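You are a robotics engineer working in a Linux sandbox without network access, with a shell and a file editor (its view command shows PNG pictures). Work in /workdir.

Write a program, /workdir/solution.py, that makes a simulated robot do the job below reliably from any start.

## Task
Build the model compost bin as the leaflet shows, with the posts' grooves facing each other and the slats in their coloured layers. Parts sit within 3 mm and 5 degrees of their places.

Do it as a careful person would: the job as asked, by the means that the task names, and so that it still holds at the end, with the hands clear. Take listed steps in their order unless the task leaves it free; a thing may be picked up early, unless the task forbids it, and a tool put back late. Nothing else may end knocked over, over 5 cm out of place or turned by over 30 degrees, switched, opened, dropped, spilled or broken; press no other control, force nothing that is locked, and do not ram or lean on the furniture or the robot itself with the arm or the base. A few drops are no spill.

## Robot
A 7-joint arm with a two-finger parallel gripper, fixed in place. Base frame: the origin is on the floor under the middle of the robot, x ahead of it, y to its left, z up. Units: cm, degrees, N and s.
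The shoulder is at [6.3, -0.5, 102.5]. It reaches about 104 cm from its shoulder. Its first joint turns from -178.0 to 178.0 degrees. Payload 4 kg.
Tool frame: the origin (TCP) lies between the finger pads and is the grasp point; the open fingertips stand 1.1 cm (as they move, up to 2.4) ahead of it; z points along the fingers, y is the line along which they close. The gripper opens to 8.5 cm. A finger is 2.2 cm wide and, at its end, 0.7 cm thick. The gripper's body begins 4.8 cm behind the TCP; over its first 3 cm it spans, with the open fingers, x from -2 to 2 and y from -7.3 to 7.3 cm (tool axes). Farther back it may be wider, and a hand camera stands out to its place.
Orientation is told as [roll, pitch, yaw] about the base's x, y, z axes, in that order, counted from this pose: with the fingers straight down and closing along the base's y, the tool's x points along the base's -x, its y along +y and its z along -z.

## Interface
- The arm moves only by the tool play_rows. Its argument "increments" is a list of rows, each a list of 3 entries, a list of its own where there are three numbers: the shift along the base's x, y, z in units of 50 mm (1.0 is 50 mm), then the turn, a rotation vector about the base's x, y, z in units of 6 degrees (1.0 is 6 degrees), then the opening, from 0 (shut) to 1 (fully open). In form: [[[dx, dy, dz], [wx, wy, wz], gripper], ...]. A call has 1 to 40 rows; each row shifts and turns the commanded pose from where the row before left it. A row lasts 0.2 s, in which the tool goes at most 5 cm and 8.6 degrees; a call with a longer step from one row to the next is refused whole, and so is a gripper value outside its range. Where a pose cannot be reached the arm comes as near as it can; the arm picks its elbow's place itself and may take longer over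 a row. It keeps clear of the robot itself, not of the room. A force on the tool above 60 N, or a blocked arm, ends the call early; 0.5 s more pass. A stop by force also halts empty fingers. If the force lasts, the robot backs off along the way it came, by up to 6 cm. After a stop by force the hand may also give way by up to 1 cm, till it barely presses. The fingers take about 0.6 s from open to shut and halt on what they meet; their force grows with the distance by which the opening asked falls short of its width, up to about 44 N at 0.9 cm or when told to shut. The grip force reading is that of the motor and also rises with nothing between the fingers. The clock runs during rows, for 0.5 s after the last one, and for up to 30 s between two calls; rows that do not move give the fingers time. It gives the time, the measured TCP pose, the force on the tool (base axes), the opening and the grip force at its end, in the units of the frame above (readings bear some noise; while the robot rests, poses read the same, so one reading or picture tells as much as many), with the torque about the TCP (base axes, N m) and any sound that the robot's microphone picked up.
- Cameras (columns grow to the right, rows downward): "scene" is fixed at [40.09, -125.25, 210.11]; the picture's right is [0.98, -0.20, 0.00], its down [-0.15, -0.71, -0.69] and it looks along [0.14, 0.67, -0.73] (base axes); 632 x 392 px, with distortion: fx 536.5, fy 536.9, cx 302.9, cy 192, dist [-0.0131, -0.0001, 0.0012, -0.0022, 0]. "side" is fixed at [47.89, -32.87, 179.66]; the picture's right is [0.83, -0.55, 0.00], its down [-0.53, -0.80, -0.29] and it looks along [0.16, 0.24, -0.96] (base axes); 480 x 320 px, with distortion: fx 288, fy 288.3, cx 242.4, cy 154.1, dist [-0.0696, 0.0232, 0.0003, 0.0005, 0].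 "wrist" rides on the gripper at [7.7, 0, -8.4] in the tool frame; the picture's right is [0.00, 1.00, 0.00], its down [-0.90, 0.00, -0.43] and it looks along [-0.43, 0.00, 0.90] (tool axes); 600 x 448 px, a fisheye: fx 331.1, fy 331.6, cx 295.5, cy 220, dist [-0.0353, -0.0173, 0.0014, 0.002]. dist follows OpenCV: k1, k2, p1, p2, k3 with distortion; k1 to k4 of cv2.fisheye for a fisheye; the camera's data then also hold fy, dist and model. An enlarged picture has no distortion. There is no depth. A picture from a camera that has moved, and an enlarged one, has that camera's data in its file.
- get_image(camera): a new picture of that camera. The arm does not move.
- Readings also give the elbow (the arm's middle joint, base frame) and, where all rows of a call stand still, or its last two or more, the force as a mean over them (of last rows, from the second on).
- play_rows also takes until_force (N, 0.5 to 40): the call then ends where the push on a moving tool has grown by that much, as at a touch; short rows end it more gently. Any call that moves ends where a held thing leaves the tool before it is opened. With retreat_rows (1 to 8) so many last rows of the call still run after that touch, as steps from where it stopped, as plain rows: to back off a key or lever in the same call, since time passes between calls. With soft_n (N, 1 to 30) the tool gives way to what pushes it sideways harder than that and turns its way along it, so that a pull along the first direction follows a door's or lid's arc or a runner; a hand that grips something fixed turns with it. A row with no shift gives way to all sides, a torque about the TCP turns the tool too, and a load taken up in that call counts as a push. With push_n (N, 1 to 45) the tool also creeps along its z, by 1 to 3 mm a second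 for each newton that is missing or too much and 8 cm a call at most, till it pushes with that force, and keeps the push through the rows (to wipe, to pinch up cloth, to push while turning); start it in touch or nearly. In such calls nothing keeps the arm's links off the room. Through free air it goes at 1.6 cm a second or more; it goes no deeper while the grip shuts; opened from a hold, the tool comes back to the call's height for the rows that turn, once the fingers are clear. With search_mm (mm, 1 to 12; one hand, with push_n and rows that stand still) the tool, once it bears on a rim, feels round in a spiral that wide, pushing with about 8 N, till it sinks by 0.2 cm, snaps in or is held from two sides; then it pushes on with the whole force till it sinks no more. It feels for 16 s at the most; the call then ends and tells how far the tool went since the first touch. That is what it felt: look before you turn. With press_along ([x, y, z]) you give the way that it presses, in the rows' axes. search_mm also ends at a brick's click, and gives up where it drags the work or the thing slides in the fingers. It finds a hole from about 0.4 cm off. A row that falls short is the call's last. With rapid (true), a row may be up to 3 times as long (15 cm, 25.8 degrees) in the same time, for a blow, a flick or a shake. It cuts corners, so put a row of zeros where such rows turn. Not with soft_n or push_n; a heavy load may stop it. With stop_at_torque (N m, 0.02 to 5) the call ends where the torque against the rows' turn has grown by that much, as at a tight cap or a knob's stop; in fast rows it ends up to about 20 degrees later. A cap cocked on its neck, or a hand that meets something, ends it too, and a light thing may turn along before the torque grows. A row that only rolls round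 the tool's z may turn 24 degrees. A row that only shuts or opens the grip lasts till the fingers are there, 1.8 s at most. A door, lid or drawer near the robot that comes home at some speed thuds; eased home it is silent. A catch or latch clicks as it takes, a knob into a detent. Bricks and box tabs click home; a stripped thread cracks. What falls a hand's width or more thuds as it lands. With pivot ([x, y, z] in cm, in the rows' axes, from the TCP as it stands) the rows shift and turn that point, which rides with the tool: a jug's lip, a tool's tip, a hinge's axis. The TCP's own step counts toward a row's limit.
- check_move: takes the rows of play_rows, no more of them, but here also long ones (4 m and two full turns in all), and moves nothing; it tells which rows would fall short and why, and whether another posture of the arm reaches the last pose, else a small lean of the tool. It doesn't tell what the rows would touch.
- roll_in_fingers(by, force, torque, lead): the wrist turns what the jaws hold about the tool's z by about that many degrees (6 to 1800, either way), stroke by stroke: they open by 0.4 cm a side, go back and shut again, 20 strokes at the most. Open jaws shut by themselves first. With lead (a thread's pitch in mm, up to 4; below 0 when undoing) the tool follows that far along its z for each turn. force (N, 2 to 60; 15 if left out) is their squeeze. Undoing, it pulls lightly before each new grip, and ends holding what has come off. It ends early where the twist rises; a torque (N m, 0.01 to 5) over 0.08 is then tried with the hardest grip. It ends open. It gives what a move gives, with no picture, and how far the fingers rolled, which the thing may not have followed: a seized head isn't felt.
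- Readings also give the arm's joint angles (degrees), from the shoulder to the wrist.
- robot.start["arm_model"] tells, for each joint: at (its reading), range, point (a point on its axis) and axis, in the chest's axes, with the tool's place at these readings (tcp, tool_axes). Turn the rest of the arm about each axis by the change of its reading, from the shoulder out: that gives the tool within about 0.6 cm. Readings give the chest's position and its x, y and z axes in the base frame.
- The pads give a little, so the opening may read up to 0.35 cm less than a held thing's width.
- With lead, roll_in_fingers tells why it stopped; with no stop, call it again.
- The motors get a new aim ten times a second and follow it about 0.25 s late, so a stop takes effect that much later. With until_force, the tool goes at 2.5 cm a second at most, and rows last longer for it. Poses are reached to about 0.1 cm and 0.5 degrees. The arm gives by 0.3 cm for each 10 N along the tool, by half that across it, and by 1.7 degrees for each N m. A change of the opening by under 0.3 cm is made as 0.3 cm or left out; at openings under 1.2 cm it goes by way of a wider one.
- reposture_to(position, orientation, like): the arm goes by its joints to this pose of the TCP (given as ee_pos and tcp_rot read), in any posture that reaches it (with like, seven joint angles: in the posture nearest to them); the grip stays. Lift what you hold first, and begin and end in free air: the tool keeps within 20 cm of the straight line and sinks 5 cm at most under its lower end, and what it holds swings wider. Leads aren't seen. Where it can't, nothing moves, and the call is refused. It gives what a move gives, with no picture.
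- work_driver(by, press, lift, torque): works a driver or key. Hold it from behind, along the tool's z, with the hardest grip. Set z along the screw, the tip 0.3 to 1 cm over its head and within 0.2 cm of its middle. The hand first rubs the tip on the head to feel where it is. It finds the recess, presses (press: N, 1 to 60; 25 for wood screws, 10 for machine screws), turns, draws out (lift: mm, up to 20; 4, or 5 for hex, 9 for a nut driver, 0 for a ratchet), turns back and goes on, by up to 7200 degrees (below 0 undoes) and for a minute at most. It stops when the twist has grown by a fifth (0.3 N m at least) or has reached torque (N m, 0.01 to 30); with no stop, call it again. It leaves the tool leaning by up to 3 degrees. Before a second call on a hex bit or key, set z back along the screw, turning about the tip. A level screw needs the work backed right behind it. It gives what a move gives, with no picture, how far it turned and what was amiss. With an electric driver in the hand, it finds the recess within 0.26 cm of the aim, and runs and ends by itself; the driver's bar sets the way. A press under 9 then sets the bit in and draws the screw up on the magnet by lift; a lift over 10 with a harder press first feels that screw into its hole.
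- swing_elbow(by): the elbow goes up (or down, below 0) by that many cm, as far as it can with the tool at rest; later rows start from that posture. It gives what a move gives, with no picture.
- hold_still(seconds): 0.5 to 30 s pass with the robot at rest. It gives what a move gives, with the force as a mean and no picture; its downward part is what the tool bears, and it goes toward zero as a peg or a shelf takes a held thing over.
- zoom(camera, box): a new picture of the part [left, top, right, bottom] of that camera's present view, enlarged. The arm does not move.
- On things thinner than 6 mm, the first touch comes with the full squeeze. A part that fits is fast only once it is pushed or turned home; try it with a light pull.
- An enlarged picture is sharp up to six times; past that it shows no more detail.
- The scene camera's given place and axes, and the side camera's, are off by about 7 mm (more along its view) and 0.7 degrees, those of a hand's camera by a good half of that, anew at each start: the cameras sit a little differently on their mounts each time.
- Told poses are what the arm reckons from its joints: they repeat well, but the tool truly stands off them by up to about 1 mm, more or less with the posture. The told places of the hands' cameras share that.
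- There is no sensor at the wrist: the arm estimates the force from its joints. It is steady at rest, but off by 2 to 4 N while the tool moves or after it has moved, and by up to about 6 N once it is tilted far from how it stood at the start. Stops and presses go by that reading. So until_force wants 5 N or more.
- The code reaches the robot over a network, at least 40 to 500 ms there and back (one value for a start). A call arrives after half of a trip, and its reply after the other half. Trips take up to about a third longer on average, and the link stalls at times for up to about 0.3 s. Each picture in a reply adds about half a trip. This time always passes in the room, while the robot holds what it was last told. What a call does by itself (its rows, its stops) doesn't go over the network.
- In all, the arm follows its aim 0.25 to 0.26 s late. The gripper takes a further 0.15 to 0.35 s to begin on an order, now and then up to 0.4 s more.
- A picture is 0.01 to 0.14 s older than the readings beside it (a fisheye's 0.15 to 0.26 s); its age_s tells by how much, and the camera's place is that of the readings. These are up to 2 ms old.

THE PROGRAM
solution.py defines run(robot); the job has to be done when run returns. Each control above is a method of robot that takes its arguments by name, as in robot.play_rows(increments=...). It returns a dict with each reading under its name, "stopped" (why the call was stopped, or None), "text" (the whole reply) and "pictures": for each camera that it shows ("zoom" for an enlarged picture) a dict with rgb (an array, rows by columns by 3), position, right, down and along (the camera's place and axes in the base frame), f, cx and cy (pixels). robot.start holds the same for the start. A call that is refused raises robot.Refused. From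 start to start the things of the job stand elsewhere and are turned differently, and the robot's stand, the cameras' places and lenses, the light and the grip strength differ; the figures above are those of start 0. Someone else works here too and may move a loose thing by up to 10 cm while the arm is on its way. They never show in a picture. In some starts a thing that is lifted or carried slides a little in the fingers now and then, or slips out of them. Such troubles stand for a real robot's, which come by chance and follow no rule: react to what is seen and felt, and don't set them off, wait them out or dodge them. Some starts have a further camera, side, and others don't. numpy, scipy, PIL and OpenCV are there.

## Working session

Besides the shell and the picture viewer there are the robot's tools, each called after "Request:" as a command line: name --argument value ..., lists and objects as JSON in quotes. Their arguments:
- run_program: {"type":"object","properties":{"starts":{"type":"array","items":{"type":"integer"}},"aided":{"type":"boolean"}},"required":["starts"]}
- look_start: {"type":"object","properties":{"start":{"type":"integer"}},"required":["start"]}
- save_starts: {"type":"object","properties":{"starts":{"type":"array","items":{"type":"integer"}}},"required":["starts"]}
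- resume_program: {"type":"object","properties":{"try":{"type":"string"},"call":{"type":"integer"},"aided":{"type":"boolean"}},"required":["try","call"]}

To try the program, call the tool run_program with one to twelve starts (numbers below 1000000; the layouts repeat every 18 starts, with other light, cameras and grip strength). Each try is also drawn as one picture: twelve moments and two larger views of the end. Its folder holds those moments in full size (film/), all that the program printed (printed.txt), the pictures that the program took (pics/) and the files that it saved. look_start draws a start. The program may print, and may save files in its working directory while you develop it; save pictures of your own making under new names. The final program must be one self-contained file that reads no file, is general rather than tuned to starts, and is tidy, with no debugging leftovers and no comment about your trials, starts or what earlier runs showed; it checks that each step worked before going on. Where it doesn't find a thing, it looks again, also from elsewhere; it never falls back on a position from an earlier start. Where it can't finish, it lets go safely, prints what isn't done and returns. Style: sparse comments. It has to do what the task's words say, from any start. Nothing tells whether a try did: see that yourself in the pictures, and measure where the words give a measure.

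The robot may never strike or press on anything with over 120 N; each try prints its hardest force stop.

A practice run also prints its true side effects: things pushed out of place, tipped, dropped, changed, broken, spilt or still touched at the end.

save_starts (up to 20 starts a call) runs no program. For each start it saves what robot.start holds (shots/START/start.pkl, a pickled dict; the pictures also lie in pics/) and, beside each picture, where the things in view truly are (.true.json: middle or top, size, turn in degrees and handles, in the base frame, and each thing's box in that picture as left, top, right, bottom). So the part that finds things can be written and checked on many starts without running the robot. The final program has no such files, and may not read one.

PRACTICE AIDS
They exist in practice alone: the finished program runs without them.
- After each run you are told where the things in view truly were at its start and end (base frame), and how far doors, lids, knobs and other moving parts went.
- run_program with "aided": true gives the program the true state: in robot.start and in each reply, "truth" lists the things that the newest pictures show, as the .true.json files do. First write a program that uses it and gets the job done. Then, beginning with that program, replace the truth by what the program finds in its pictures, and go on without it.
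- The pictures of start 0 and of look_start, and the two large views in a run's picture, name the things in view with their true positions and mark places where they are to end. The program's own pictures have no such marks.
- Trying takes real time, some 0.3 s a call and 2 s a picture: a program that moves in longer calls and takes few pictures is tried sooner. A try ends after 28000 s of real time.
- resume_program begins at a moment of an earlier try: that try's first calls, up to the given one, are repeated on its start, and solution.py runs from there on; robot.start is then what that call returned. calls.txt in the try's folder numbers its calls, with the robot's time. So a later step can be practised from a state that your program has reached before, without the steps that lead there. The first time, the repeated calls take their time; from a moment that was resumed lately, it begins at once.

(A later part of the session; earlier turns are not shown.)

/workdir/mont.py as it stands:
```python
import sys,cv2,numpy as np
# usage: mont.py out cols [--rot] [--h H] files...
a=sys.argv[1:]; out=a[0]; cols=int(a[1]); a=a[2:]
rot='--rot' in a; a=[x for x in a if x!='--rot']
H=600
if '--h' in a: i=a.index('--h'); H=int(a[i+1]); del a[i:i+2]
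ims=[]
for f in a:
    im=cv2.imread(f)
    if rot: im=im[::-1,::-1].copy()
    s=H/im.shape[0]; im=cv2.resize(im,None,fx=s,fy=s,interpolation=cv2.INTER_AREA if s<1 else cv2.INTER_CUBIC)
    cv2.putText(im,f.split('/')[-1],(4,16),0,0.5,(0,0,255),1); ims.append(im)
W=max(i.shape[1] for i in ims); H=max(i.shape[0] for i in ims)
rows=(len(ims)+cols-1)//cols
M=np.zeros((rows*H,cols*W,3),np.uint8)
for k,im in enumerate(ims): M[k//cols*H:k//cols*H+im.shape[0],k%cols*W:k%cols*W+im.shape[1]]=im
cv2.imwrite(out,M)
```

```bash
cd /workdir && grep -n "^==\|TROUBLE\|keep\|adopted\|lowered\|dragged\|touch" runs/019_start6/log.txt | cut -c1-230 | sed -n 1,21p; grep -n "refit post\|refit socket" runs/019_start6/log.txt | cut -c1-150 | head -70
```

```text
164:   keep thermometer 0.69 gap -0.01 [ 61.37 -20.14  76.34] [-0.23 -0.   -0.97] [-0.97 -0.01  0.23] 
166:== ('post', 2) post [ 44.58 -42.41  79.96] z0 cost 0.0 leans 0 0 w 2.4 [0.   0.   8.99] t 179.8 real 307 call 67
187:  lowered to 0.04 (0, 0)
194:  adopted ('post', 2) 0.07 [-0.03  0.03  0.04  0.06 -0.13 -0.12]
195:== ('post', 0) post [ 44.47 -35.63  79.96] z0 cost 0.0 leans 0 0 w 2.4 [0.   0.   8.99] t 245.2 real 386 call 92
218:  lowered to 1.42 (0, 0)
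227:  lowered to 0.02 (0, 0)
234:  adopted ('post', 0) 0.05 [ 0.04 -0.    0.03 -0.02  0.02 -0.04]
235:== ('post', 1) post [ 44.36 -28.84  79.95] z0 cost 0.0 leans 0 0 w 2.4 [0.   0.   8.99] t 331.7 real 503 call 134
258:  lowered to 0.08 (0, 0)
265:  adopted ('post', 1) 0.04 [ 0.03 -0.03  0.03 -0.13  0.03 -0.04]
266:== ('post', 3) post [ 44.25 -22.04  79.96] z0 cost 0.0 leans 0 0 w 2.4 [0.   0.   8.99] t 389.8 real 574 call 158
288:  lowered to 2.37 (0, 0)
290:TROUBLE a part slipped out of the fingers t 467.6 call 195 [48.2   2.29 89.32]
308:   keep post 0.92 gap -0.01 [46.06  1.52 77.41] [ 0.  0. -1.] [-0.99 -0.12 -0.  ] truth - found [-0.06  0.08 -0.01] {'name': 'grooved post', 'size': [2.4, 2.4, 11.1], 'yaw': -83.0, 'tilt': 90, 'foot_top_z': [76.2, 78.6]}
309:== rest z90 [51.58 -6.16] post [46.06  1.52 77.41] z90 cost 16.5 leans 0 0 w 2.4 [-2.09  0.    9.6 ] t 492.6 real 698 call 207
320:  lowered to -0.05 (0, 0)
338:   keep post 0.82 gap -0.11 [48.8  -1.28 77.35] [-0.   -0.01 -1.  ] [-0.5   0.87 -0.01] truth - found [0.   0.08 0.05] {'name': 'grooved post', 'size': [2.4, 2.4, 11.1], 'yaw': -150.0, 'tilt': 90, 'foot_top_z': [76.2, 78.6]}
339:== ('post', 3) post [48.8  -1.28 77.35] z91 cost 7.1 leans -36 55 w 2.4 [-2.2   0.   11.14] t 552.5 real 758 call 234
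356:  lowered to 1.30 (0, 0)
366:  lowered to -0.08 (0, 0)
22:  (refit post share 0.80) [ 44.5  -35.63  74.41] -179.1
29:  (refit post share 0.27) [ 63.81 -22.31  74.4 ] 35.4
36:  (refit post share 0.83) [ 44.26 -22.04  74.41] 0.5
43:  (refit post share 0.83) [ 44.38 -28.84  74.4 ] -89.8
50:  (refit post share 0.80) [ 44.59 -42.4   74.41] 1.6
57:  (refit post share 0.10) [ 61.48 -37.25  74.4 ] 1.9
172:  [003] refit post share 1.00 shot 23 [ 44.51 -42.47  74.35] 0.9 moved [-0.08 -0.07 -0.06 -0.25  0.19 -0.7 ]
178:  [004] refit post share 1.00 shot 24 [ 44.51 -42.48  74.33] 0.8 moved [ 0.   -0.   -0.03  0.07  0.   -0.1 ]
181:  [005] refit socket share 0.75 shot 25 [55.47  2.3  76.18] -174.7 moved [-0.02  0.01  0.    0.   -0.   -0.08]
193:  [007] refit post share 0.98 shot 27 [55.46  2.32 74.71] -174.7 moved [-0.01  0.02  0.04  0.06 -0.13 -0.04]
202:  [008] refit post share 1.00 shot 28 [ 44.37 -35.54  74.31] -179.0 moved [-0.13  0.08 -0.09  0.05  0.07  0.16]
208:  [009] refit post share 1.00 shot 29 [ 44.39 -35.5   74.32] -179.2 moved [ 0.02  0.05  0.01  0.11 -0.04 -0.26]
211:  [010] refit socket share 0.86 shot 30 [ 42.9  -12.98  76.17] 5.7 moved [ 0.03 -0.02  0.    0.   -0.    0.31]
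220:  [012] refit socket share 0.82 shot 32 [ 42.85 -12.98  76.17] 5.6 moved [-0.05 -0.    0.   -0.    0.   -0.13]
233:  [014] refit post share 1.00 shot 34 [ 42.91 -12.96  74.7 ] 5.3 moved [ 0.05  0.02  0.03 -0.02  0.02 -0.22]
241:  [015] refit post share 1.00 shot 35 [ 44.27 -28.73  74.33] -89.0 moved [-0.11  0.11 -0.07  0.09  0.02  0.82]
247:  [016] refit post share 1.00 shot 36 [ 44.28 -28.73  74.34] -89.2 moved [ 0.01  0.01  0.01  0.05 -0.03 -0.19]
251:  [017] refit socket share 0.50 shot 37 [ 56.81 -11.69  76.19] 95.4 moved [ 0.   -0.04  0.    0.   -0.    0.01]
252:  [018] refit socket share 0.61 shot 37 [ 56.83 -11.66  76.19] 93.8 moved [ 0.03 -0.01  0.    0.    0.   -1.58]
264:  [020] refit post share 1.00 shot 39 [ 56.83 -11.67  74.72] 95.3 moved [ 0.02  0.01  0.03 -0.13  0.03 -0.05]
272:  [021] refit post share 0.99 shot 40 [ 44.16 -22.02  74.34] 0.8 moved [-0.1   0.02 -0.07 -0.01  0.12  0.31]
278:  [022] refit post share 0.81 shot 41 [ 44.12 -22.02  74.33] 0.9 moved [-0.04 -0.01 -0.01  0.   -0.04  0.08]
281:  [023] refit socket share 0.75 shot 42 [41.52  1.03 76.16] -84.6 moved [-0.04  0.06  0.    0.   -0.    0.01]
312:  [026] refit post share 1.00 shot 47 [51.53  2.19 77.39] 5.8 moved [-0.04 -0.02 -0.05  0.01 -0.1  -0.  ]
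342:  [029] refit post share 0.83 shot 52 [51.61 -6.14 77.43] -100.9 moved [ 0.05 -0.05  0.02 -0.06 -0.01  0.03]
345:  [030] refit post share 0.80 shot 53 [51.6  -6.11 77.49] -92.1 moved [-0.01  0.03  0.06 -0.06 -0.12 -0.03]
349:  [031] refit socket share 1.00 shot 54 [41.53  0.87 76.16] -84.4 moved [-0.02 -0.11  0.    0.   -0.    0.24]
358:  [033] refit socket share 0.93 shot 56 [41.51  0.89 76.16] -84.4 moved [-0.03  0.01  0.   -0.    0.   -0.04]
372:  [035] refit post share 0.74 shot 58 [41.54  0.89 74.59] -84.5 moved [ 0.04  0.01 -0.08 -0.16 -0.03 -0.06]
406:  [043] refit post share 0.97 shot 65 [ 56.71 -11.7   74.65] 95.8 moved [-0.12 -0.03 -0.07  0.04 -0.13  0.42]
407:  [044] refit post share 0.99 shot 66 [55.41  2.26 74.61] -175.0 moved [-0.05 -0.06 -0.1  -0.12 -0.05 -0.25]
583:  [071] refit post share 0.87 shot 116 [41.57  0.91 74.52] -84.4 moved [ 0.03  0.01 -0.07  0.08  0.03  0.09]
584:  [072] refit post share 1.00 shot 117 [ 42.86 -13.17  74.68] 5.6 moved [-0.05 -0.2  -0.02 -0.05 -0.05  0.29]
595:  [074] refit post share 0.87 shot 119 [41.56  0.87 74.52] -85.0 moved [-0.01 -0.03 -0.    0.04 -0.02 -0.62]
596:  [075] refit post share 1.00 shot 120 [ 42.85 -13.15  74.69] 5.7 moved [-0.01  0.02  0.01 -0.05  0.01  0.06]
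623:  [080] refit post share 0.98 shot 125 [55.45  2.25 74.69] -175.2 moved [ 0.03 -0.02  0.08  0.24  0.08 -0.26]
624:  [081] refit post share 0.67 shot 126 [41.45  0.93 74.52] -84.6 moved [-0.11  0.06 -0.    0.    0.02  0.41]
625:  [082] refit post share 0.69 shot 126 [41.45  0.93 74.52] -84.6 moved [-0.11  0.05 -0.    0.    0.02  0.41]
638:  [084] refit post share 1.00 shot 128 [55.43  2.21 74.67] -173.8 moved [-0.02 -0.03 -0.02  0.02  0.01  1.46]
639:  [085] refit post share 0.69 shot 129 [41.44  0.93 74.53] -84.6 moved [-0.01  0.    0.01 -0.    0.05 -0.03]
640:  [086] refit post share 0.69 shot 129 [41.44  0.93 74.53] -84.6 moved [-0.02  0.    0.01 -0.    0.05 -0.03]
672:  [092] refit post share 0.98 shot 134 [ 42.73 -12.95  74.66] 5.3 moved [-0.13  0.2  -0.04  0.13 -0.2  -0.34]
673:  [093] refit post share 1.00 shot 135 [ 56.73 -11.6   74.65] 95.3 moved [ 0.01  0.1  -0.    0.1   0.   -0.51]
698:  [097] refit post share 0.72 shot 139 [41.17  1.19 74.61] -84.8 moved [-0.27  0.25  0.08  1.24 -1.54 -0.14]
699:  [098] refit post share 0.99 shot 140 [ 42.77 -13.03  74.64] 5.6 moved [ 0.05 -0.08 -0.02 -0.05  0.09  0.25]
709:  [100] refit post share 0.70 shot 142 [41.26  1.16 74.74] -84.7 moved [ 0.1  -0.02  0.13 -1.22 -0.36  0.07]
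710:  [101] refit post share 0.99 shot 143 [ 42.83 -13.01  74.65] 5.7 moved [ 0.06  0.02  0.   -0.02 -0.01  0.13]
721:  [103] refit post share 0.75 shot 145 [41.38  1.09 74.72] -84.8 moved [ 0.12 -0.08 -0.02 -0.51 -0.65 -0.1 ]
722:  [104] refit post share 1.00 shot 146 [ 42.86 -13.01  74.66] 5.7 moved [ 0.02  0.    0.01 -0.01  0.01 -0.07]
734:  [106] refit post share 0.81 shot 148 [41.52  0.95 74.69] -84.6 moved [ 0.14 -0.14 -0.03  0.65 -0.73  0.22]
735:  [107] refit post share 1.00 shot 149 [ 42.85 -13.09  74.64] 5.4 moved [-0.01 -0.08 -0.02 -0.05  0.03 -0.28]
757:  [111] refit post share 0.99 shot 153 [ 56.76 -11.72  74.65] 95.1 moved [ 0.04 -0.12  0.   -0.06 -0.06 -0.11]
758:  [112] refit post share 0.50 shot 154 [56.05  2.32 74.72] -175.7 moved [ 0.62  0.11  0.05 -0.32  0.42 -1.93]
759:  [113] refit post share 0.52 shot 154 [56.05  2.27 74.75] -175.6 moved [ 0.62  0.05  0.08 -0.54  0.47 -1.82]
769:  [115] refit post share 0.97 shot 156 [ 56.72 -11.71  74.66] 95.2 moved [-0.04  0.01  0.01  0.03 -0.02  0.06]
770:  [116] refit post share 0.60 shot 157 [56.11  2.6  74.72] -171.7 moved [ 0.06  0.27  0.    0.18 -0.41  3.98]
771:  [117] refit post share 0.62 shot 157 [56.1   2.61 74.52] -171.7 moved [ 0.05  0.29 -0.2   0.36 -0.24  4.  ]
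797:  [122] refit post share 0.53 shot 162 [56.22  2.52 74.61] -171.8 moved [ 0.11 -0.08 -0.11  0.    0.03 -0.09]
798:  [123] refit post share 0.52 shot 162 [56.22  2.52 74.61] -171.8 moved [ 0.11 -0.08 -0.11 -0.01  0.03 -0.1 ]
799:  [124] refit post share 0.58 shot 163 [41.96  1.09 74.63] -84.8 moved [ 0.43  0.14 -0.06  0.63  0.22 -0.21]
800:  [125] refit post share 0.58 shot 163 [41.96  1.09 74.63] -84.8 moved [ 0.44  0.14 -0.06  0.62  0.21 -0.2 ]
809:  [127] refit post share 0.53 shot 165 [56.24  2.51 74.59] -172.2 moved [ 0.02 -0.01 -0.02  0.02 -0.03 -0.34]
810:  [128] refit post share 0.53 shot 165 [56.24  2.51 74.59] -172.2 moved [ 0.02 -0.01 -0.02  0.01 -0.03 -0.34]
811:  [129] refit post share 0.61 shot 166 [41.86  1.1  74.56] -84.6 moved [-0.1   0.02 -0.07  0.44 -0.1   0.17]
812:  [130] refit post share 0.61 shot 166 [41.86  1.1  74.55] -84.7 moved [-0.1   0.01 -0.08  0.39 -0.1   0.09]
852:  [139] refit post share 0.54 shot 178 [56.29  2.51 74.6 ] -172.0 moved [0.05 0.   0.02 0.01 0.02 0.14]
853:  [140] refit post share 0.55 shot 178 [56.25  2.06 74.62] -171.1 moved [ 0.01 -0.45  0.04  0.07 -0.01  1.02]
854:  [141] refit post share 0.64 shot 179 [41.9   1.11 74.47] -84.5 moved [ 0.04  0.01 -0.08  0.03  0.09  0.15]
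855:  [142] refit post share 0.64 shot 179 [41.9   1.11 74.47] -84.5 moved [ 0.04  0.01 -0.08  0.03  0.09  0.15]
878:  [146] refit post share 1.00 shot 183 [ 42.83 -12.99  74.65] 5.2 moved [-0.02  0.1   0.01  0.13 -0.05 -0.23]
```

View /workdir/runs/019_start6/film.png

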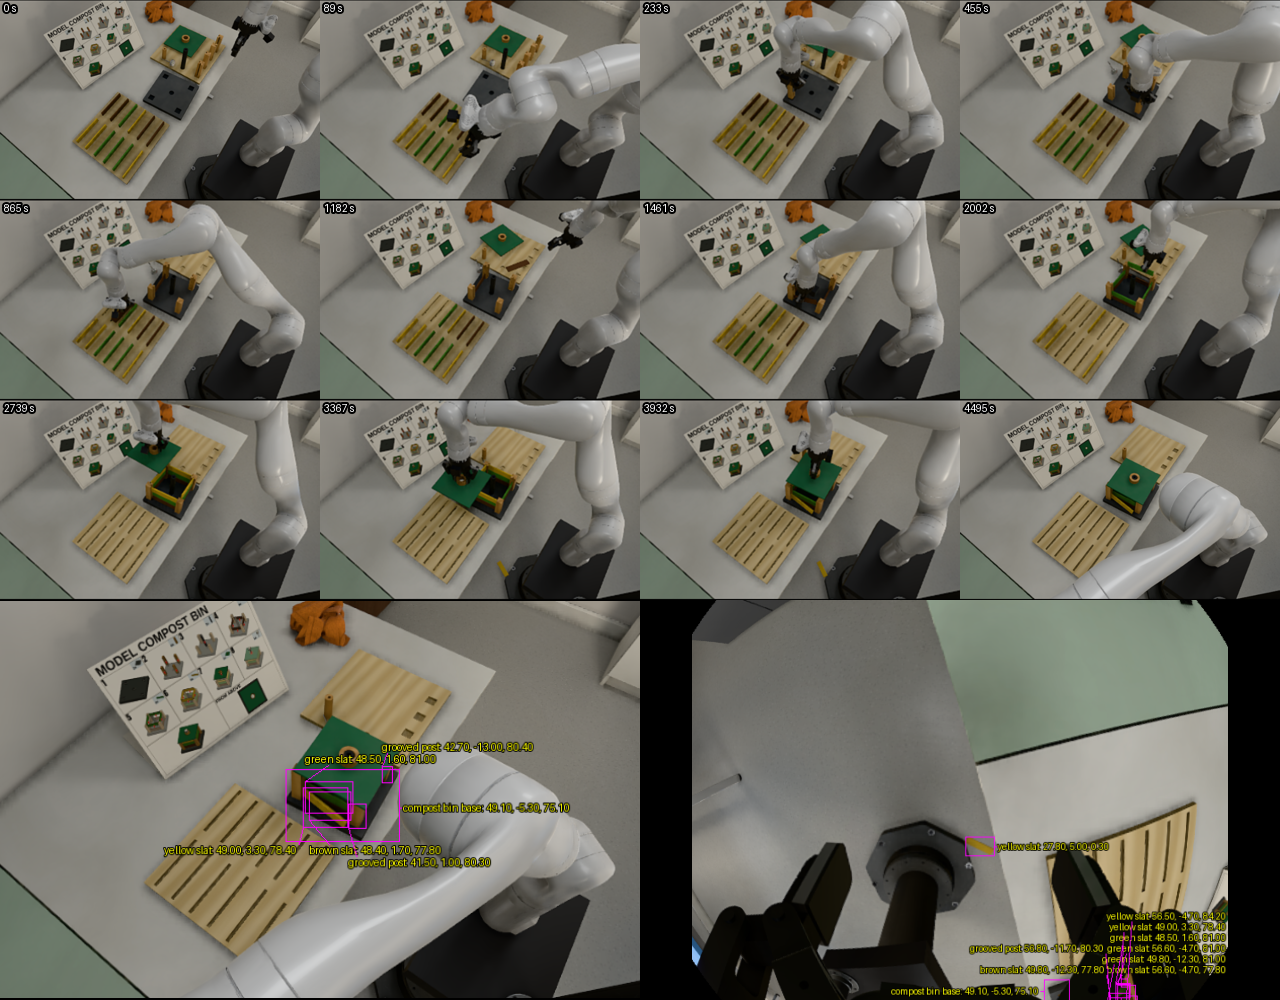

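```bash
cd /workdir && sed -n 614,660p runs/019_start6/log.txt | cut -c1-200; python mont.py view/m.png 4 runs/019_start6/f{080,081,084,088,097,112,116,124}.jpg
```

```text
== ('slat', 2, 0) brown slat [48.57 15.97 76.02] z0 cost 1.5 leans -15 -15 w 0.6 [ 1.37 -0.    4.07] t 1378.1 real 1678 call 569
        colour brown slat 0.93 edges 0.78
        colour brown slat 0.93 edges 0.78
  [078] refit brown slat share 0.78 shot 123 [48.61 15.97 74.43] 90.4 moved [ 0.04  0.01  0.01  0.02 -0.01  0.19]
        colour brown slat 0.92 edges 0.86
        colour brown slat 0.92 edges 0.86
  [079] refit brown slat share 0.86 shot 124 [48.66 15.98 74.44] 90.2 moved [ 0.05  0.    0.01 -0.02  0.01 -0.14]
  closed 0.61 18.8 [ 3.  -1.2 -1. ] [ 0.02 -0.07  0.1  -0.01  0.3   0.17]
   carry 11 heights 3.0 5.4 16.8
  [080] refit post share 0.98 shot 125 [55.45  2.25 74.69] -175.2 moved [ 0.03 -0.02  0.08  0.24  0.08 -0.26]
  [081] refit post share 0.67 shot 126 [41.45  0.93 74.52] -84.6 moved [-0.11  0.06 -0.    0.    0.02  0.41]
  [082] refit post share 0.69 shot 126 [41.45  0.93 74.52] -84.6 moved [-0.11  0.05 -0.    0.    0.02  0.41]
     tight 0.76 loose 0.82 [-0.1   0.04  0.28  0.02 -0.96 -0.01]
     truth - prior [-0.01 -0.06  0.06] truth - found [ 0.11 -0.1  -0.22] {'size': [12.7, 0.6, 3.2], 'yaw': -174.0, 'tilt': 1, 'foot_top_z': [90.7, 94.0]}
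  [083] grip brown slat share 0.82 shot 127 [47.53  8.39 90.52] 6.1 moved [-0.1   0.04  0.28  0.02 -0.96 -0.01]
   settled 2 0.054
    h 9.15 [ 0.04 -0.11  0.09  0.22 -0.02 -0.06] [2.2 0.6 2.2] [0.01, 0.3, -0.03]
    h 7.55 [ 0.04 -0.1   0.06  0.22 -0.02 -0.06] [ 1.6 -1.1  0.4] [0.35, 0.18, -0.06]
    h 5.95 [ 0.01 -0.08  0.02  0.23 -0.12 -0.06] [ 0.2  0.2 -1. ] [-0.04, -0.1, -0.01]
    h 4.35 [-0.01 -0.06 -0.05  0.25 -0.32 -0.06] [ 1.1  0.3 -2.5] [0.06, 0.19, -0.08]
    h 2.75 [ 0.03 -0.05 -0.1   0.25 -0.32 -0.06] [ 0.4  0.3 -0.8] [-0.03, -0.04, 0.0]
   !! t 1429.9 stopped in row 7: the force on the tool changed by as much as was asked; the commanded pose now lies on the row's line, as far along as the tool got []
    h 1.15 [0. 0. 0. 0. 0. 0.] [ 4.1 -1.5 -0.7] [0.18, 0.23, 0.16]
  lowered to 1.82 (0, 0)
  [084] refit post share 1.00 shot 128 [55.43  2.21 74.67] -173.8 moved [-0.02 -0.03 -0.02  0.02  0.01  1.46]
  [085] refit post share 0.69 shot 129 [41.44  0.93 74.53] -84.6 moved [-0.01  0.    0.01 -0.    0.05 -0.03]
  [086] refit post share 0.69 shot 129 [41.44  0.93 74.53] -84.6 moved [-0.02  0.    0.01 -0.    0.05 -0.03]
     tight 0.44 loose 0.68 [ -0.07   0.01  -0.18   0.   -18.05   0.26]
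     truth - prior [-0.39 -0.04 -1.34] truth - found [ 0.16 -0.04 -0.85] {'size': [12.7, 0.6, 3.2], 'yaw': -175.0, 'tilt': 32, 'foot_top_z': [89.0, 98.5]}
  [087] grip brown slat share 0.68 shot 130 [46.85  8.49 91.49] 4.9 moved [ -0.07   0.01  -0.18   0.   -18.05   0.26]
   settled 1 0.050
    h 9.15 [ 0.02 -0.    0.03 -0.12  0.2  -0.01] [ 1.7 -0.8 -2.5] [-0.02, 0.1, -0.15]
    h 7.55 [ 0.    0.03  0.   -0.12  0.2   0.09] [ 1.7 -0.8  0.3] [0.21, 0.13, -0.13]
    h 5.95 [-0.04 -0.01  0.01  0.17  0.33  0.01] [ 2.5 -0.8 -0.6] [0.13, 0.38, -0.07]
    h 4.35 [-0.05 -0.01 -0.01  0.2   0.03  0.01] [ 2.6  0.1 -1.7] [0.02, 0.31, -0.05]
    h 2.75 [ 0.    0.04 -0.09  0.2   0.03  0.01] [ 2.1 -0.5 -1.3] [0.17, 0.18, 0.11]
    h 1.15 [-0.09  0.02  0.26  0.22 -0.17  0.11] [-1.7 -2.3  6. ] [0.44, 0.06, 0.08]
    h -0.25 [ 0.22  0.03  0.66  0.25 -0.57  0.11] [ 1.8 -1.  11.7] [0.2, 0.35, 0.05]
  lowered to 0.35 (0, 0)
        colour brown slat 0.93 edges 0.78
        colour brown slat 0.93 edges 0.47
  [088] refit brown slat share 0.78 shot 131 [48.43  1.56 76.27] 5.7 moved [ 0.    0.01  0.1  -0.07 -0.09  0.71]
  adopted ('slat', 2, 0) 0.14 [ 0.    0.01  0.1  -0.07 -0.09  0.71]
== ('slat', 0, 0) brown slat [43.55 15.94 75.99] z0 cost 1.8 leans -15 -15 w 0.6 [ 1.37 -0.    4.07] t 1469.3 real 1806 call 611
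        colour brown slat 0.93 edges 0.56
        colour brown slat 0.93 edges 0.64
  [089] refit brown slat share 0.64 shot 132 [43.62 15.94 74.41] 90.5 moved [ 0.07 -0.    0.01 -0.02 -0.    0.26]
```

View /workdir/view/m.png

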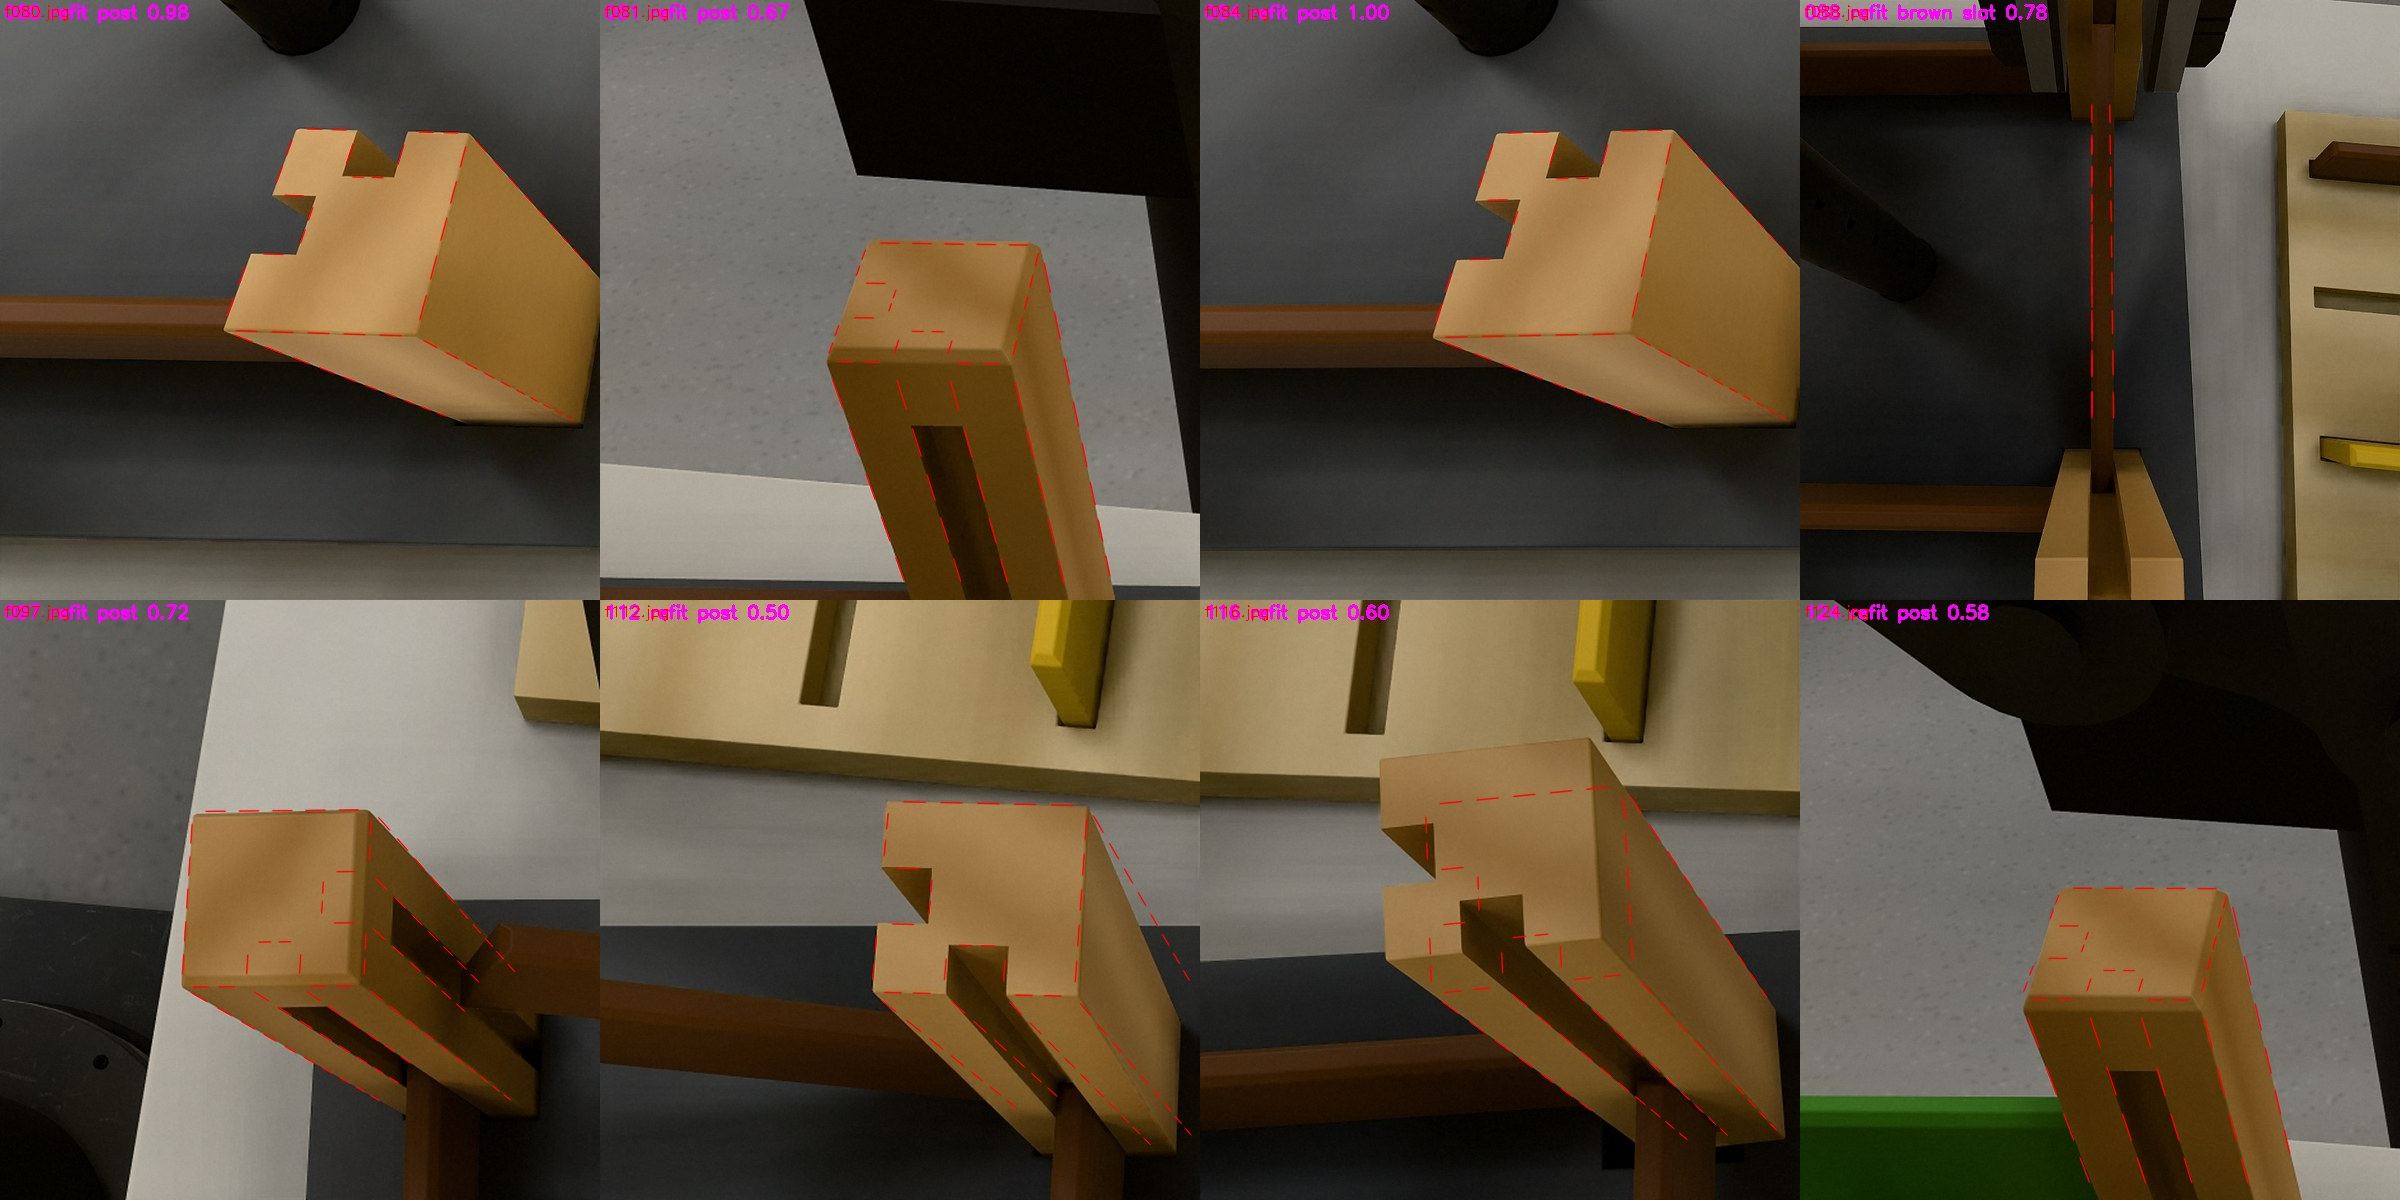

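```bash
cd /workdir && sed -n 283,345p runs/019_start6/log.txt | cut -c1-200; tail -60 runs/019_start6/log.txt | cut -c1-220; python mont.py view/m.png 1 runs/019_start6/f{025,028}.jpg
```

```text
     truth - prior [0.2  0.01 1.59] truth - found [ 0.09  0.03 -0.09] {'size': [2.4, 2.4, 11.1], 'yaw': -84.0, 'tilt': 5, 'foot_top_z': [77.0, 88.3]}
  [024] grip post share 0.97 shot 43 [45.01  1.74 77.08] -84.3 moved [ 0.31  0.    1.69  0.53 -5.64 -0.21]
   settled 19 0.109
   !! t 464.5 stopped in row 4: the force on the tool changed by as much as was asked; the commanded pose now lies on the row's line, as far along as the tool got []
    h 1.05 [0. 0. 0. 0. 0. 0.] [ 2.5  1.2 -1.5] [0.03, 0.24, 0.0]
  lowered to 2.37 (0, 0)
   !! t 467.6 stopped in row 4: the held thing left the tool; the commanded pose is now the measured one ['stopped in row 4: the held thing left the tool; the commanded pose is now the measured one']
TROUBLE a part slipped out of the fingers t 467.6 call 195 [48.2   2.29 89.32]
   lump post [48.23  1.61 81.73] shots 43 46 (array([46.03,  1.56, 78.05]), array([-0.99, -0.13, -0.03]))
        colour post 0.95 edges 0.92
        colour post 0.95 edges 0.70
        colour post 0.95 edges 0.64
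        colour post 0.95 edges 0.87
        colour post 0.95 edges 0.70
        colour post 0.95 edges 0.64
        colour post 0.95 edges 0.87
        colour post 0.95 edges 0.91
        colour post 0.89 edges 0.43
        colour post 0.85 edges 0.31
        colour post 0.85 edges 0.39
        colour post 0.88 edges 0.43
        colour post 0.40 edges 0.23
        colour post 0.15 edges 0.00
        colour post 0.43 edges 0.16
  [025] examine post share 0.92 shot 46 [51.57  2.21 77.44] 5.2 moved [-0.03 -0.01 -0.02 -0.29 -0.06 -0.07]
   keep post 0.92 gap -0.01 [46.06  1.52 77.41] [ 0.  0. -1.] [-0.99 -0.12 -0.  ] truth - found [-0.06  0.08 -0.01] {'name': 'grooved post', 'size': [2.4, 2.4, 11.1], 'yaw': -83.0, 'tilt': 90, 'foot_t
== rest z90 [51.58 -6.16] post [46.06  1.52 77.41] z90 cost 16.5 leans 0 0 w 2.4 [-2.09  0.    9.6 ] t 492.6 real 698 call 207
        colour post 0.98 edges 1.00
        colour post 0.98 edges 1.00
  [026] refit post share 1.00 shot 47 [51.53  2.19 77.39] 5.8 moved [-0.04 -0.02 -0.05  0.01 -0.1  -0.  ]
  closed 2.4 20.0 [ 1.2 -0.8 -0.9] [ 0.03  0.02  0.04 -0.    0.08 -0.04]
   carry 8 heights 4.0 4.3 6.3
   elbow [ 25.2  32.3  32.  111.8 -24.9  42.8 -38.3]
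     tight 0.92 loose 1.00 [ 0.13  0.01 -0.03  0.05 -0.04 -0.31]
     truth - prior [ 0.01 -0.1  -0.11] truth - found [-0.11 -0.09 -0.09] {'size': [2.4, 2.4, 11.1], 'yaw': -149.0, 'tilt': 90, 'foot_top_z': [79.2, 81.7]}
  [027] grip post share 1.00 shot 48 [51.71 -6.22 80.4 ] 72.6 moved [ 0.13  0.01 -0.03  0.05 -0.04 -0.31]
    h -0.25 [ 0.05 -0.06  0.24  0.25 -0.15  0.01] [ 1.2 -1.7  3.6] [0.07, 0.31, 0.14]
  lowered to -0.05 (0, 0)
   lump post [48.81 -1.35 81.73] shots 48 51 (array([48.75, -1.28, 78.26]), array([-0.5 ,  0.87, -0.01]))
        colour post 0.95 edges 0.82
        colour post 0.95 edges 0.58
        colour post 0.95 edges 0.57
        colour post 0.95 edges 0.74
        colour post 0.95 edges 0.58
        colour post 0.95 edges 0.57
        colour post 0.95 edges 0.74
        colour post 0.95 edges 0.82
        colour post 0.95 edges 0.81
        colour post 0.95 edges 0.59
        colour post 0.95 edges 0.57
        colour post 0.95 edges 0.74
        colour post 0.95 edges 0.81
        colour post 0.25 edges 0.13
        colour post 0.95 edges 0.81
  [028] examine post share 0.82 shot 51 [51.56 -6.09 77.41] -102.7 moved [-0.    0.05 -0.07  1.61 -3.1   0.08]
   keep post 0.82 gap -0.11 [48.8  -1.28 77.35] [-0.   -0.01 -1.  ] [-0.5   0.87 -0.01] truth - found [0.   0.08 0.05] {'name': 'grooved post', 'size': [2.4, 2.4, 11.1], 'yaw': -150.0, 'tilt': 90, 'fo
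== ('post', 3) post [48.8  -1.28 77.35] z91 cost 7.1 leans -36 55 w 2.4 [-2.2   0.   11.14] t 552.5 real 758 call 234
        colour post 0.98 edges 0.82
        colour post 0.98 edges 0.83
  [029] refit post share 0.83 shot 52 [51.61 -6.14 77.43] -100.9 moved [ 0.05 -0.05  0.02 -0.06 -0.01  0.03]
        colour post 0.92 edges 0.80
        colour post 0.92 edges 0.80
  [030] refit post share 0.80 shot 53 [51.6  -6.11 77.49] -92.1 moved [-0.01  0.03  0.06 -0.06 -0.12 -0.03]
        colour lid 0.93 edges 0.35
        colour lid 0.94 edges 0.48
        colour lid 0.94 edges 0.50
        colour lid 0.94 edges 0.51
        colour lid 0.93 edges 0.39
  [340] refit lid share 0.51 shot 379 [48.63 -5.54 85.98] 91.9 moved [-0.3  -0.34  0.21 -0.37 -0.19 -3.45]
        colour lid 0.92 edges 0.35
        colour lid 0.91 edges 0.36
  [341] refit lid share 0.36 shot 380 [48.87 -5.79 85.85] 95.6 moved [-0.06 -0.59  0.07 -0.41 -0.84  0.25]
        colour lid 0.92 edges 0.36
        colour lid 0.91 edges 0.35
        colour lid 0.91 edges 0.35
        colour lid 0.90 edges 0.37
        colour lid 0.90 edges 0.37
  [342] refit lid share 0.37 shot 380 [48.79 -5.66 85.99] 91.0 moved [-0.14 -0.46  0.22  0.08 -0.31 -4.34]
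TROUBLE the lid is not where it was t 4140.9 call 1810 [42.6  -2.28 97.55]
   lump lid [48.93 -5.2  77.68] shots 380 383 (array([48.48, -5.22, 84.08]), array([-1.  ,  0.06,  0.05]))
        colour lid 0.85 edges 0.14
        colour lid 0.83 edges 0.10
        colour lid 0.85 edges 0.10
        colour lid 0.89 edges 0.20
        colour lid 0.45 edges 0.14
        colour lid 0.88 edges 0.18
  [343] examine lid share 0.20 shot 383 [48.87 -5.23 85.76] 95.2 moved [  1.62  -1.39   3.48  26.65 -28.36 171.24]
   keep lid 0.20 gap -1.04 [48.86 -5.21 86.96] [-0.09  1.   -0.02] [-0.01  0.02  1.  ] 
   elbow [-15.8  11.7 -29.4 101.7   9.1  60.9 -24. ]
  [344] refit base share 0.51 shot 389 [49.21 -5.35 76.18] 5.4 moved [ 0.03 -0.01  0.   -0.    0.    0.01]
  [345] refit base share 0.51 shot 389 [49.21 -5.35 76.18] 5.4 moved [ 0.03 -0.01  0.    0.   -0.    0.01]
   elbow [ 20.1   9.1 -54.1 114.7  14.2  37.  -13. ]
   elbow [ 59.8  42.7 -43.5  58.6  26.3  89.7 -27.1]
  [346] refit base share 0.17 shot 392 [26.33 50.38 76.2 ] 0.5 moved [ 0.73 -0.22  0.    0.    0.    0.47]
  [347] refit base share 0.23 shot 392 [24.63 50.38 76.2 ] 0.3 moved [-0.97 -0.22  0.    0.    0.    0.32]
TROUBLE the base is not in view t 4226.6 call 1852 [ 33.35  42.76 101.5 ]
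   off [ 0.07  0.12 -0.08] [ 0.48  0.29 -0.03] [-37.   45.5  16.6  20.9 -18.1 106.1  27.5]
  [348] refit base share 0.48 shot 398 [49.2  -5.35 76.18] 5.4 moved [ 0.02 -0.02  0.   -0.   -0.    0.03]
  [349] refit base share 0.48 shot 398 [49.2  -5.35 76.18] 5.4 moved [ 0.02 -0.02  0.    0.   -0.    0.03]
  [350] refit base share 0.09 shot 401 [26.34 58.96 76.2 ] 0.5 moved [ 0.14 -0.44  0.    0.    0.    0.51]
  [351] refit base share 0.11 shot 401 [24.67 56.58 76.2 ] 0.1 moved [-1.53 -2.82  0.    0.    0.    0.05]
TROUBLE the base is not in view t 4291.6 call 1883 [ 34.25  51.83 101.61]
   off [0.06 0.12 0.11] [-0.21 -0.08  0.12] [ -9.1  10.7 -21.7 101.8   7.8  60.8 -22.3]
  [352] refit base share 0.51 shot 407 [49.22 -5.36 76.18] 5.4 moved [ 0.04 -0.02  0.    0.   -0.   -0.  ]
  [353] refit base share 0.51 shot 407 [49.22 -5.36 76.18] 5.4 moved [ 0.04 -0.02  0.    0.   -0.   -0.  ]
   elbow [ 44.1  23.8 -39.8  96.1  25.6  43.3 -21.4]
  [354] refit base share 0.11 shot 410 [26.29 63.67 76.2 ] 0.3 moved [0.29 0.67 0.   0.   0.   0.28]
  [355] refit base share 0.12 shot 410 [26.31 63.66 76.2 ] 0.4 moved [0.31 0.66 0.   0.   0.   0.43]
TROUBLE the base is not in view t 4358.9 call 1915 [ 34.08  55.5  101.53]
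  [356] refit base share 0.50 shot 416 [49.21 -5.36 76.18] 5.4 moved [ 0.03 -0.03  0.   -0.   -0.    0.01]
  [357] refit base share 0.49 shot 416 [49.21 -5.36 76.18] 5.4 moved [ 0.03 -0.03  0.    0.    0.    0.01]
   elbow [ 23.2   7.1 -49.4 115.8  11.   35.6 -10.4]
   elbow [ 61.1  41.1 -39.6  59.8  23.8  88.4 -25.8]
  [358] refit base share 0.15 shot 419 [26.25 50.1  76.2 ] 1.0 moved [ 0.65 -0.3   0.    0.    0.    0.98]
  [359] refit base share 0.15 shot 419 [24.6  50.15 76.2 ] 0.2 moved [-1.   -0.25  0.    0.    0.    0.21]
TROUBLE the base is not in view t 4423.2 call 1947 [ 33.29  42.44 101.51]
  [360] refit base share 0.49 shot 425 [49.22 -5.35 76.18] 5.4 moved [ 0.04 -0.01  0.    0.   -0.    0.04]
  [361] refit base share 0.49 shot 425 [49.22 -5.35 76.18] 5.4 moved [ 0.04 -0.01  0.    0.    0.    0.04]
   elbow [ 47.5  23.6 -37.4  95.7  23.9  43.1 -19.9]
   off [ 0.07 -0.13 -0.13] [ 0.17 -0.15 -0.26] [ 52.9  42.  -26.4  55.1  17.4  78.1  -0.3]
  [362] refit base share 0.12 shot 427 [24.02 63.83 76.2 ] 38.9 moved [ 0.02  0.03  0.    0.    0.   -0.12]
  [363] refit base share 0.09 shot 427 [24.12 63.83 76.2 ] 40.3 moved [0.12 0.03 0.   0.   0.   1.34]
TROUBLE the base is not in view t 4483.8 call 1976 [ 32.34  56.72 101.67]
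```

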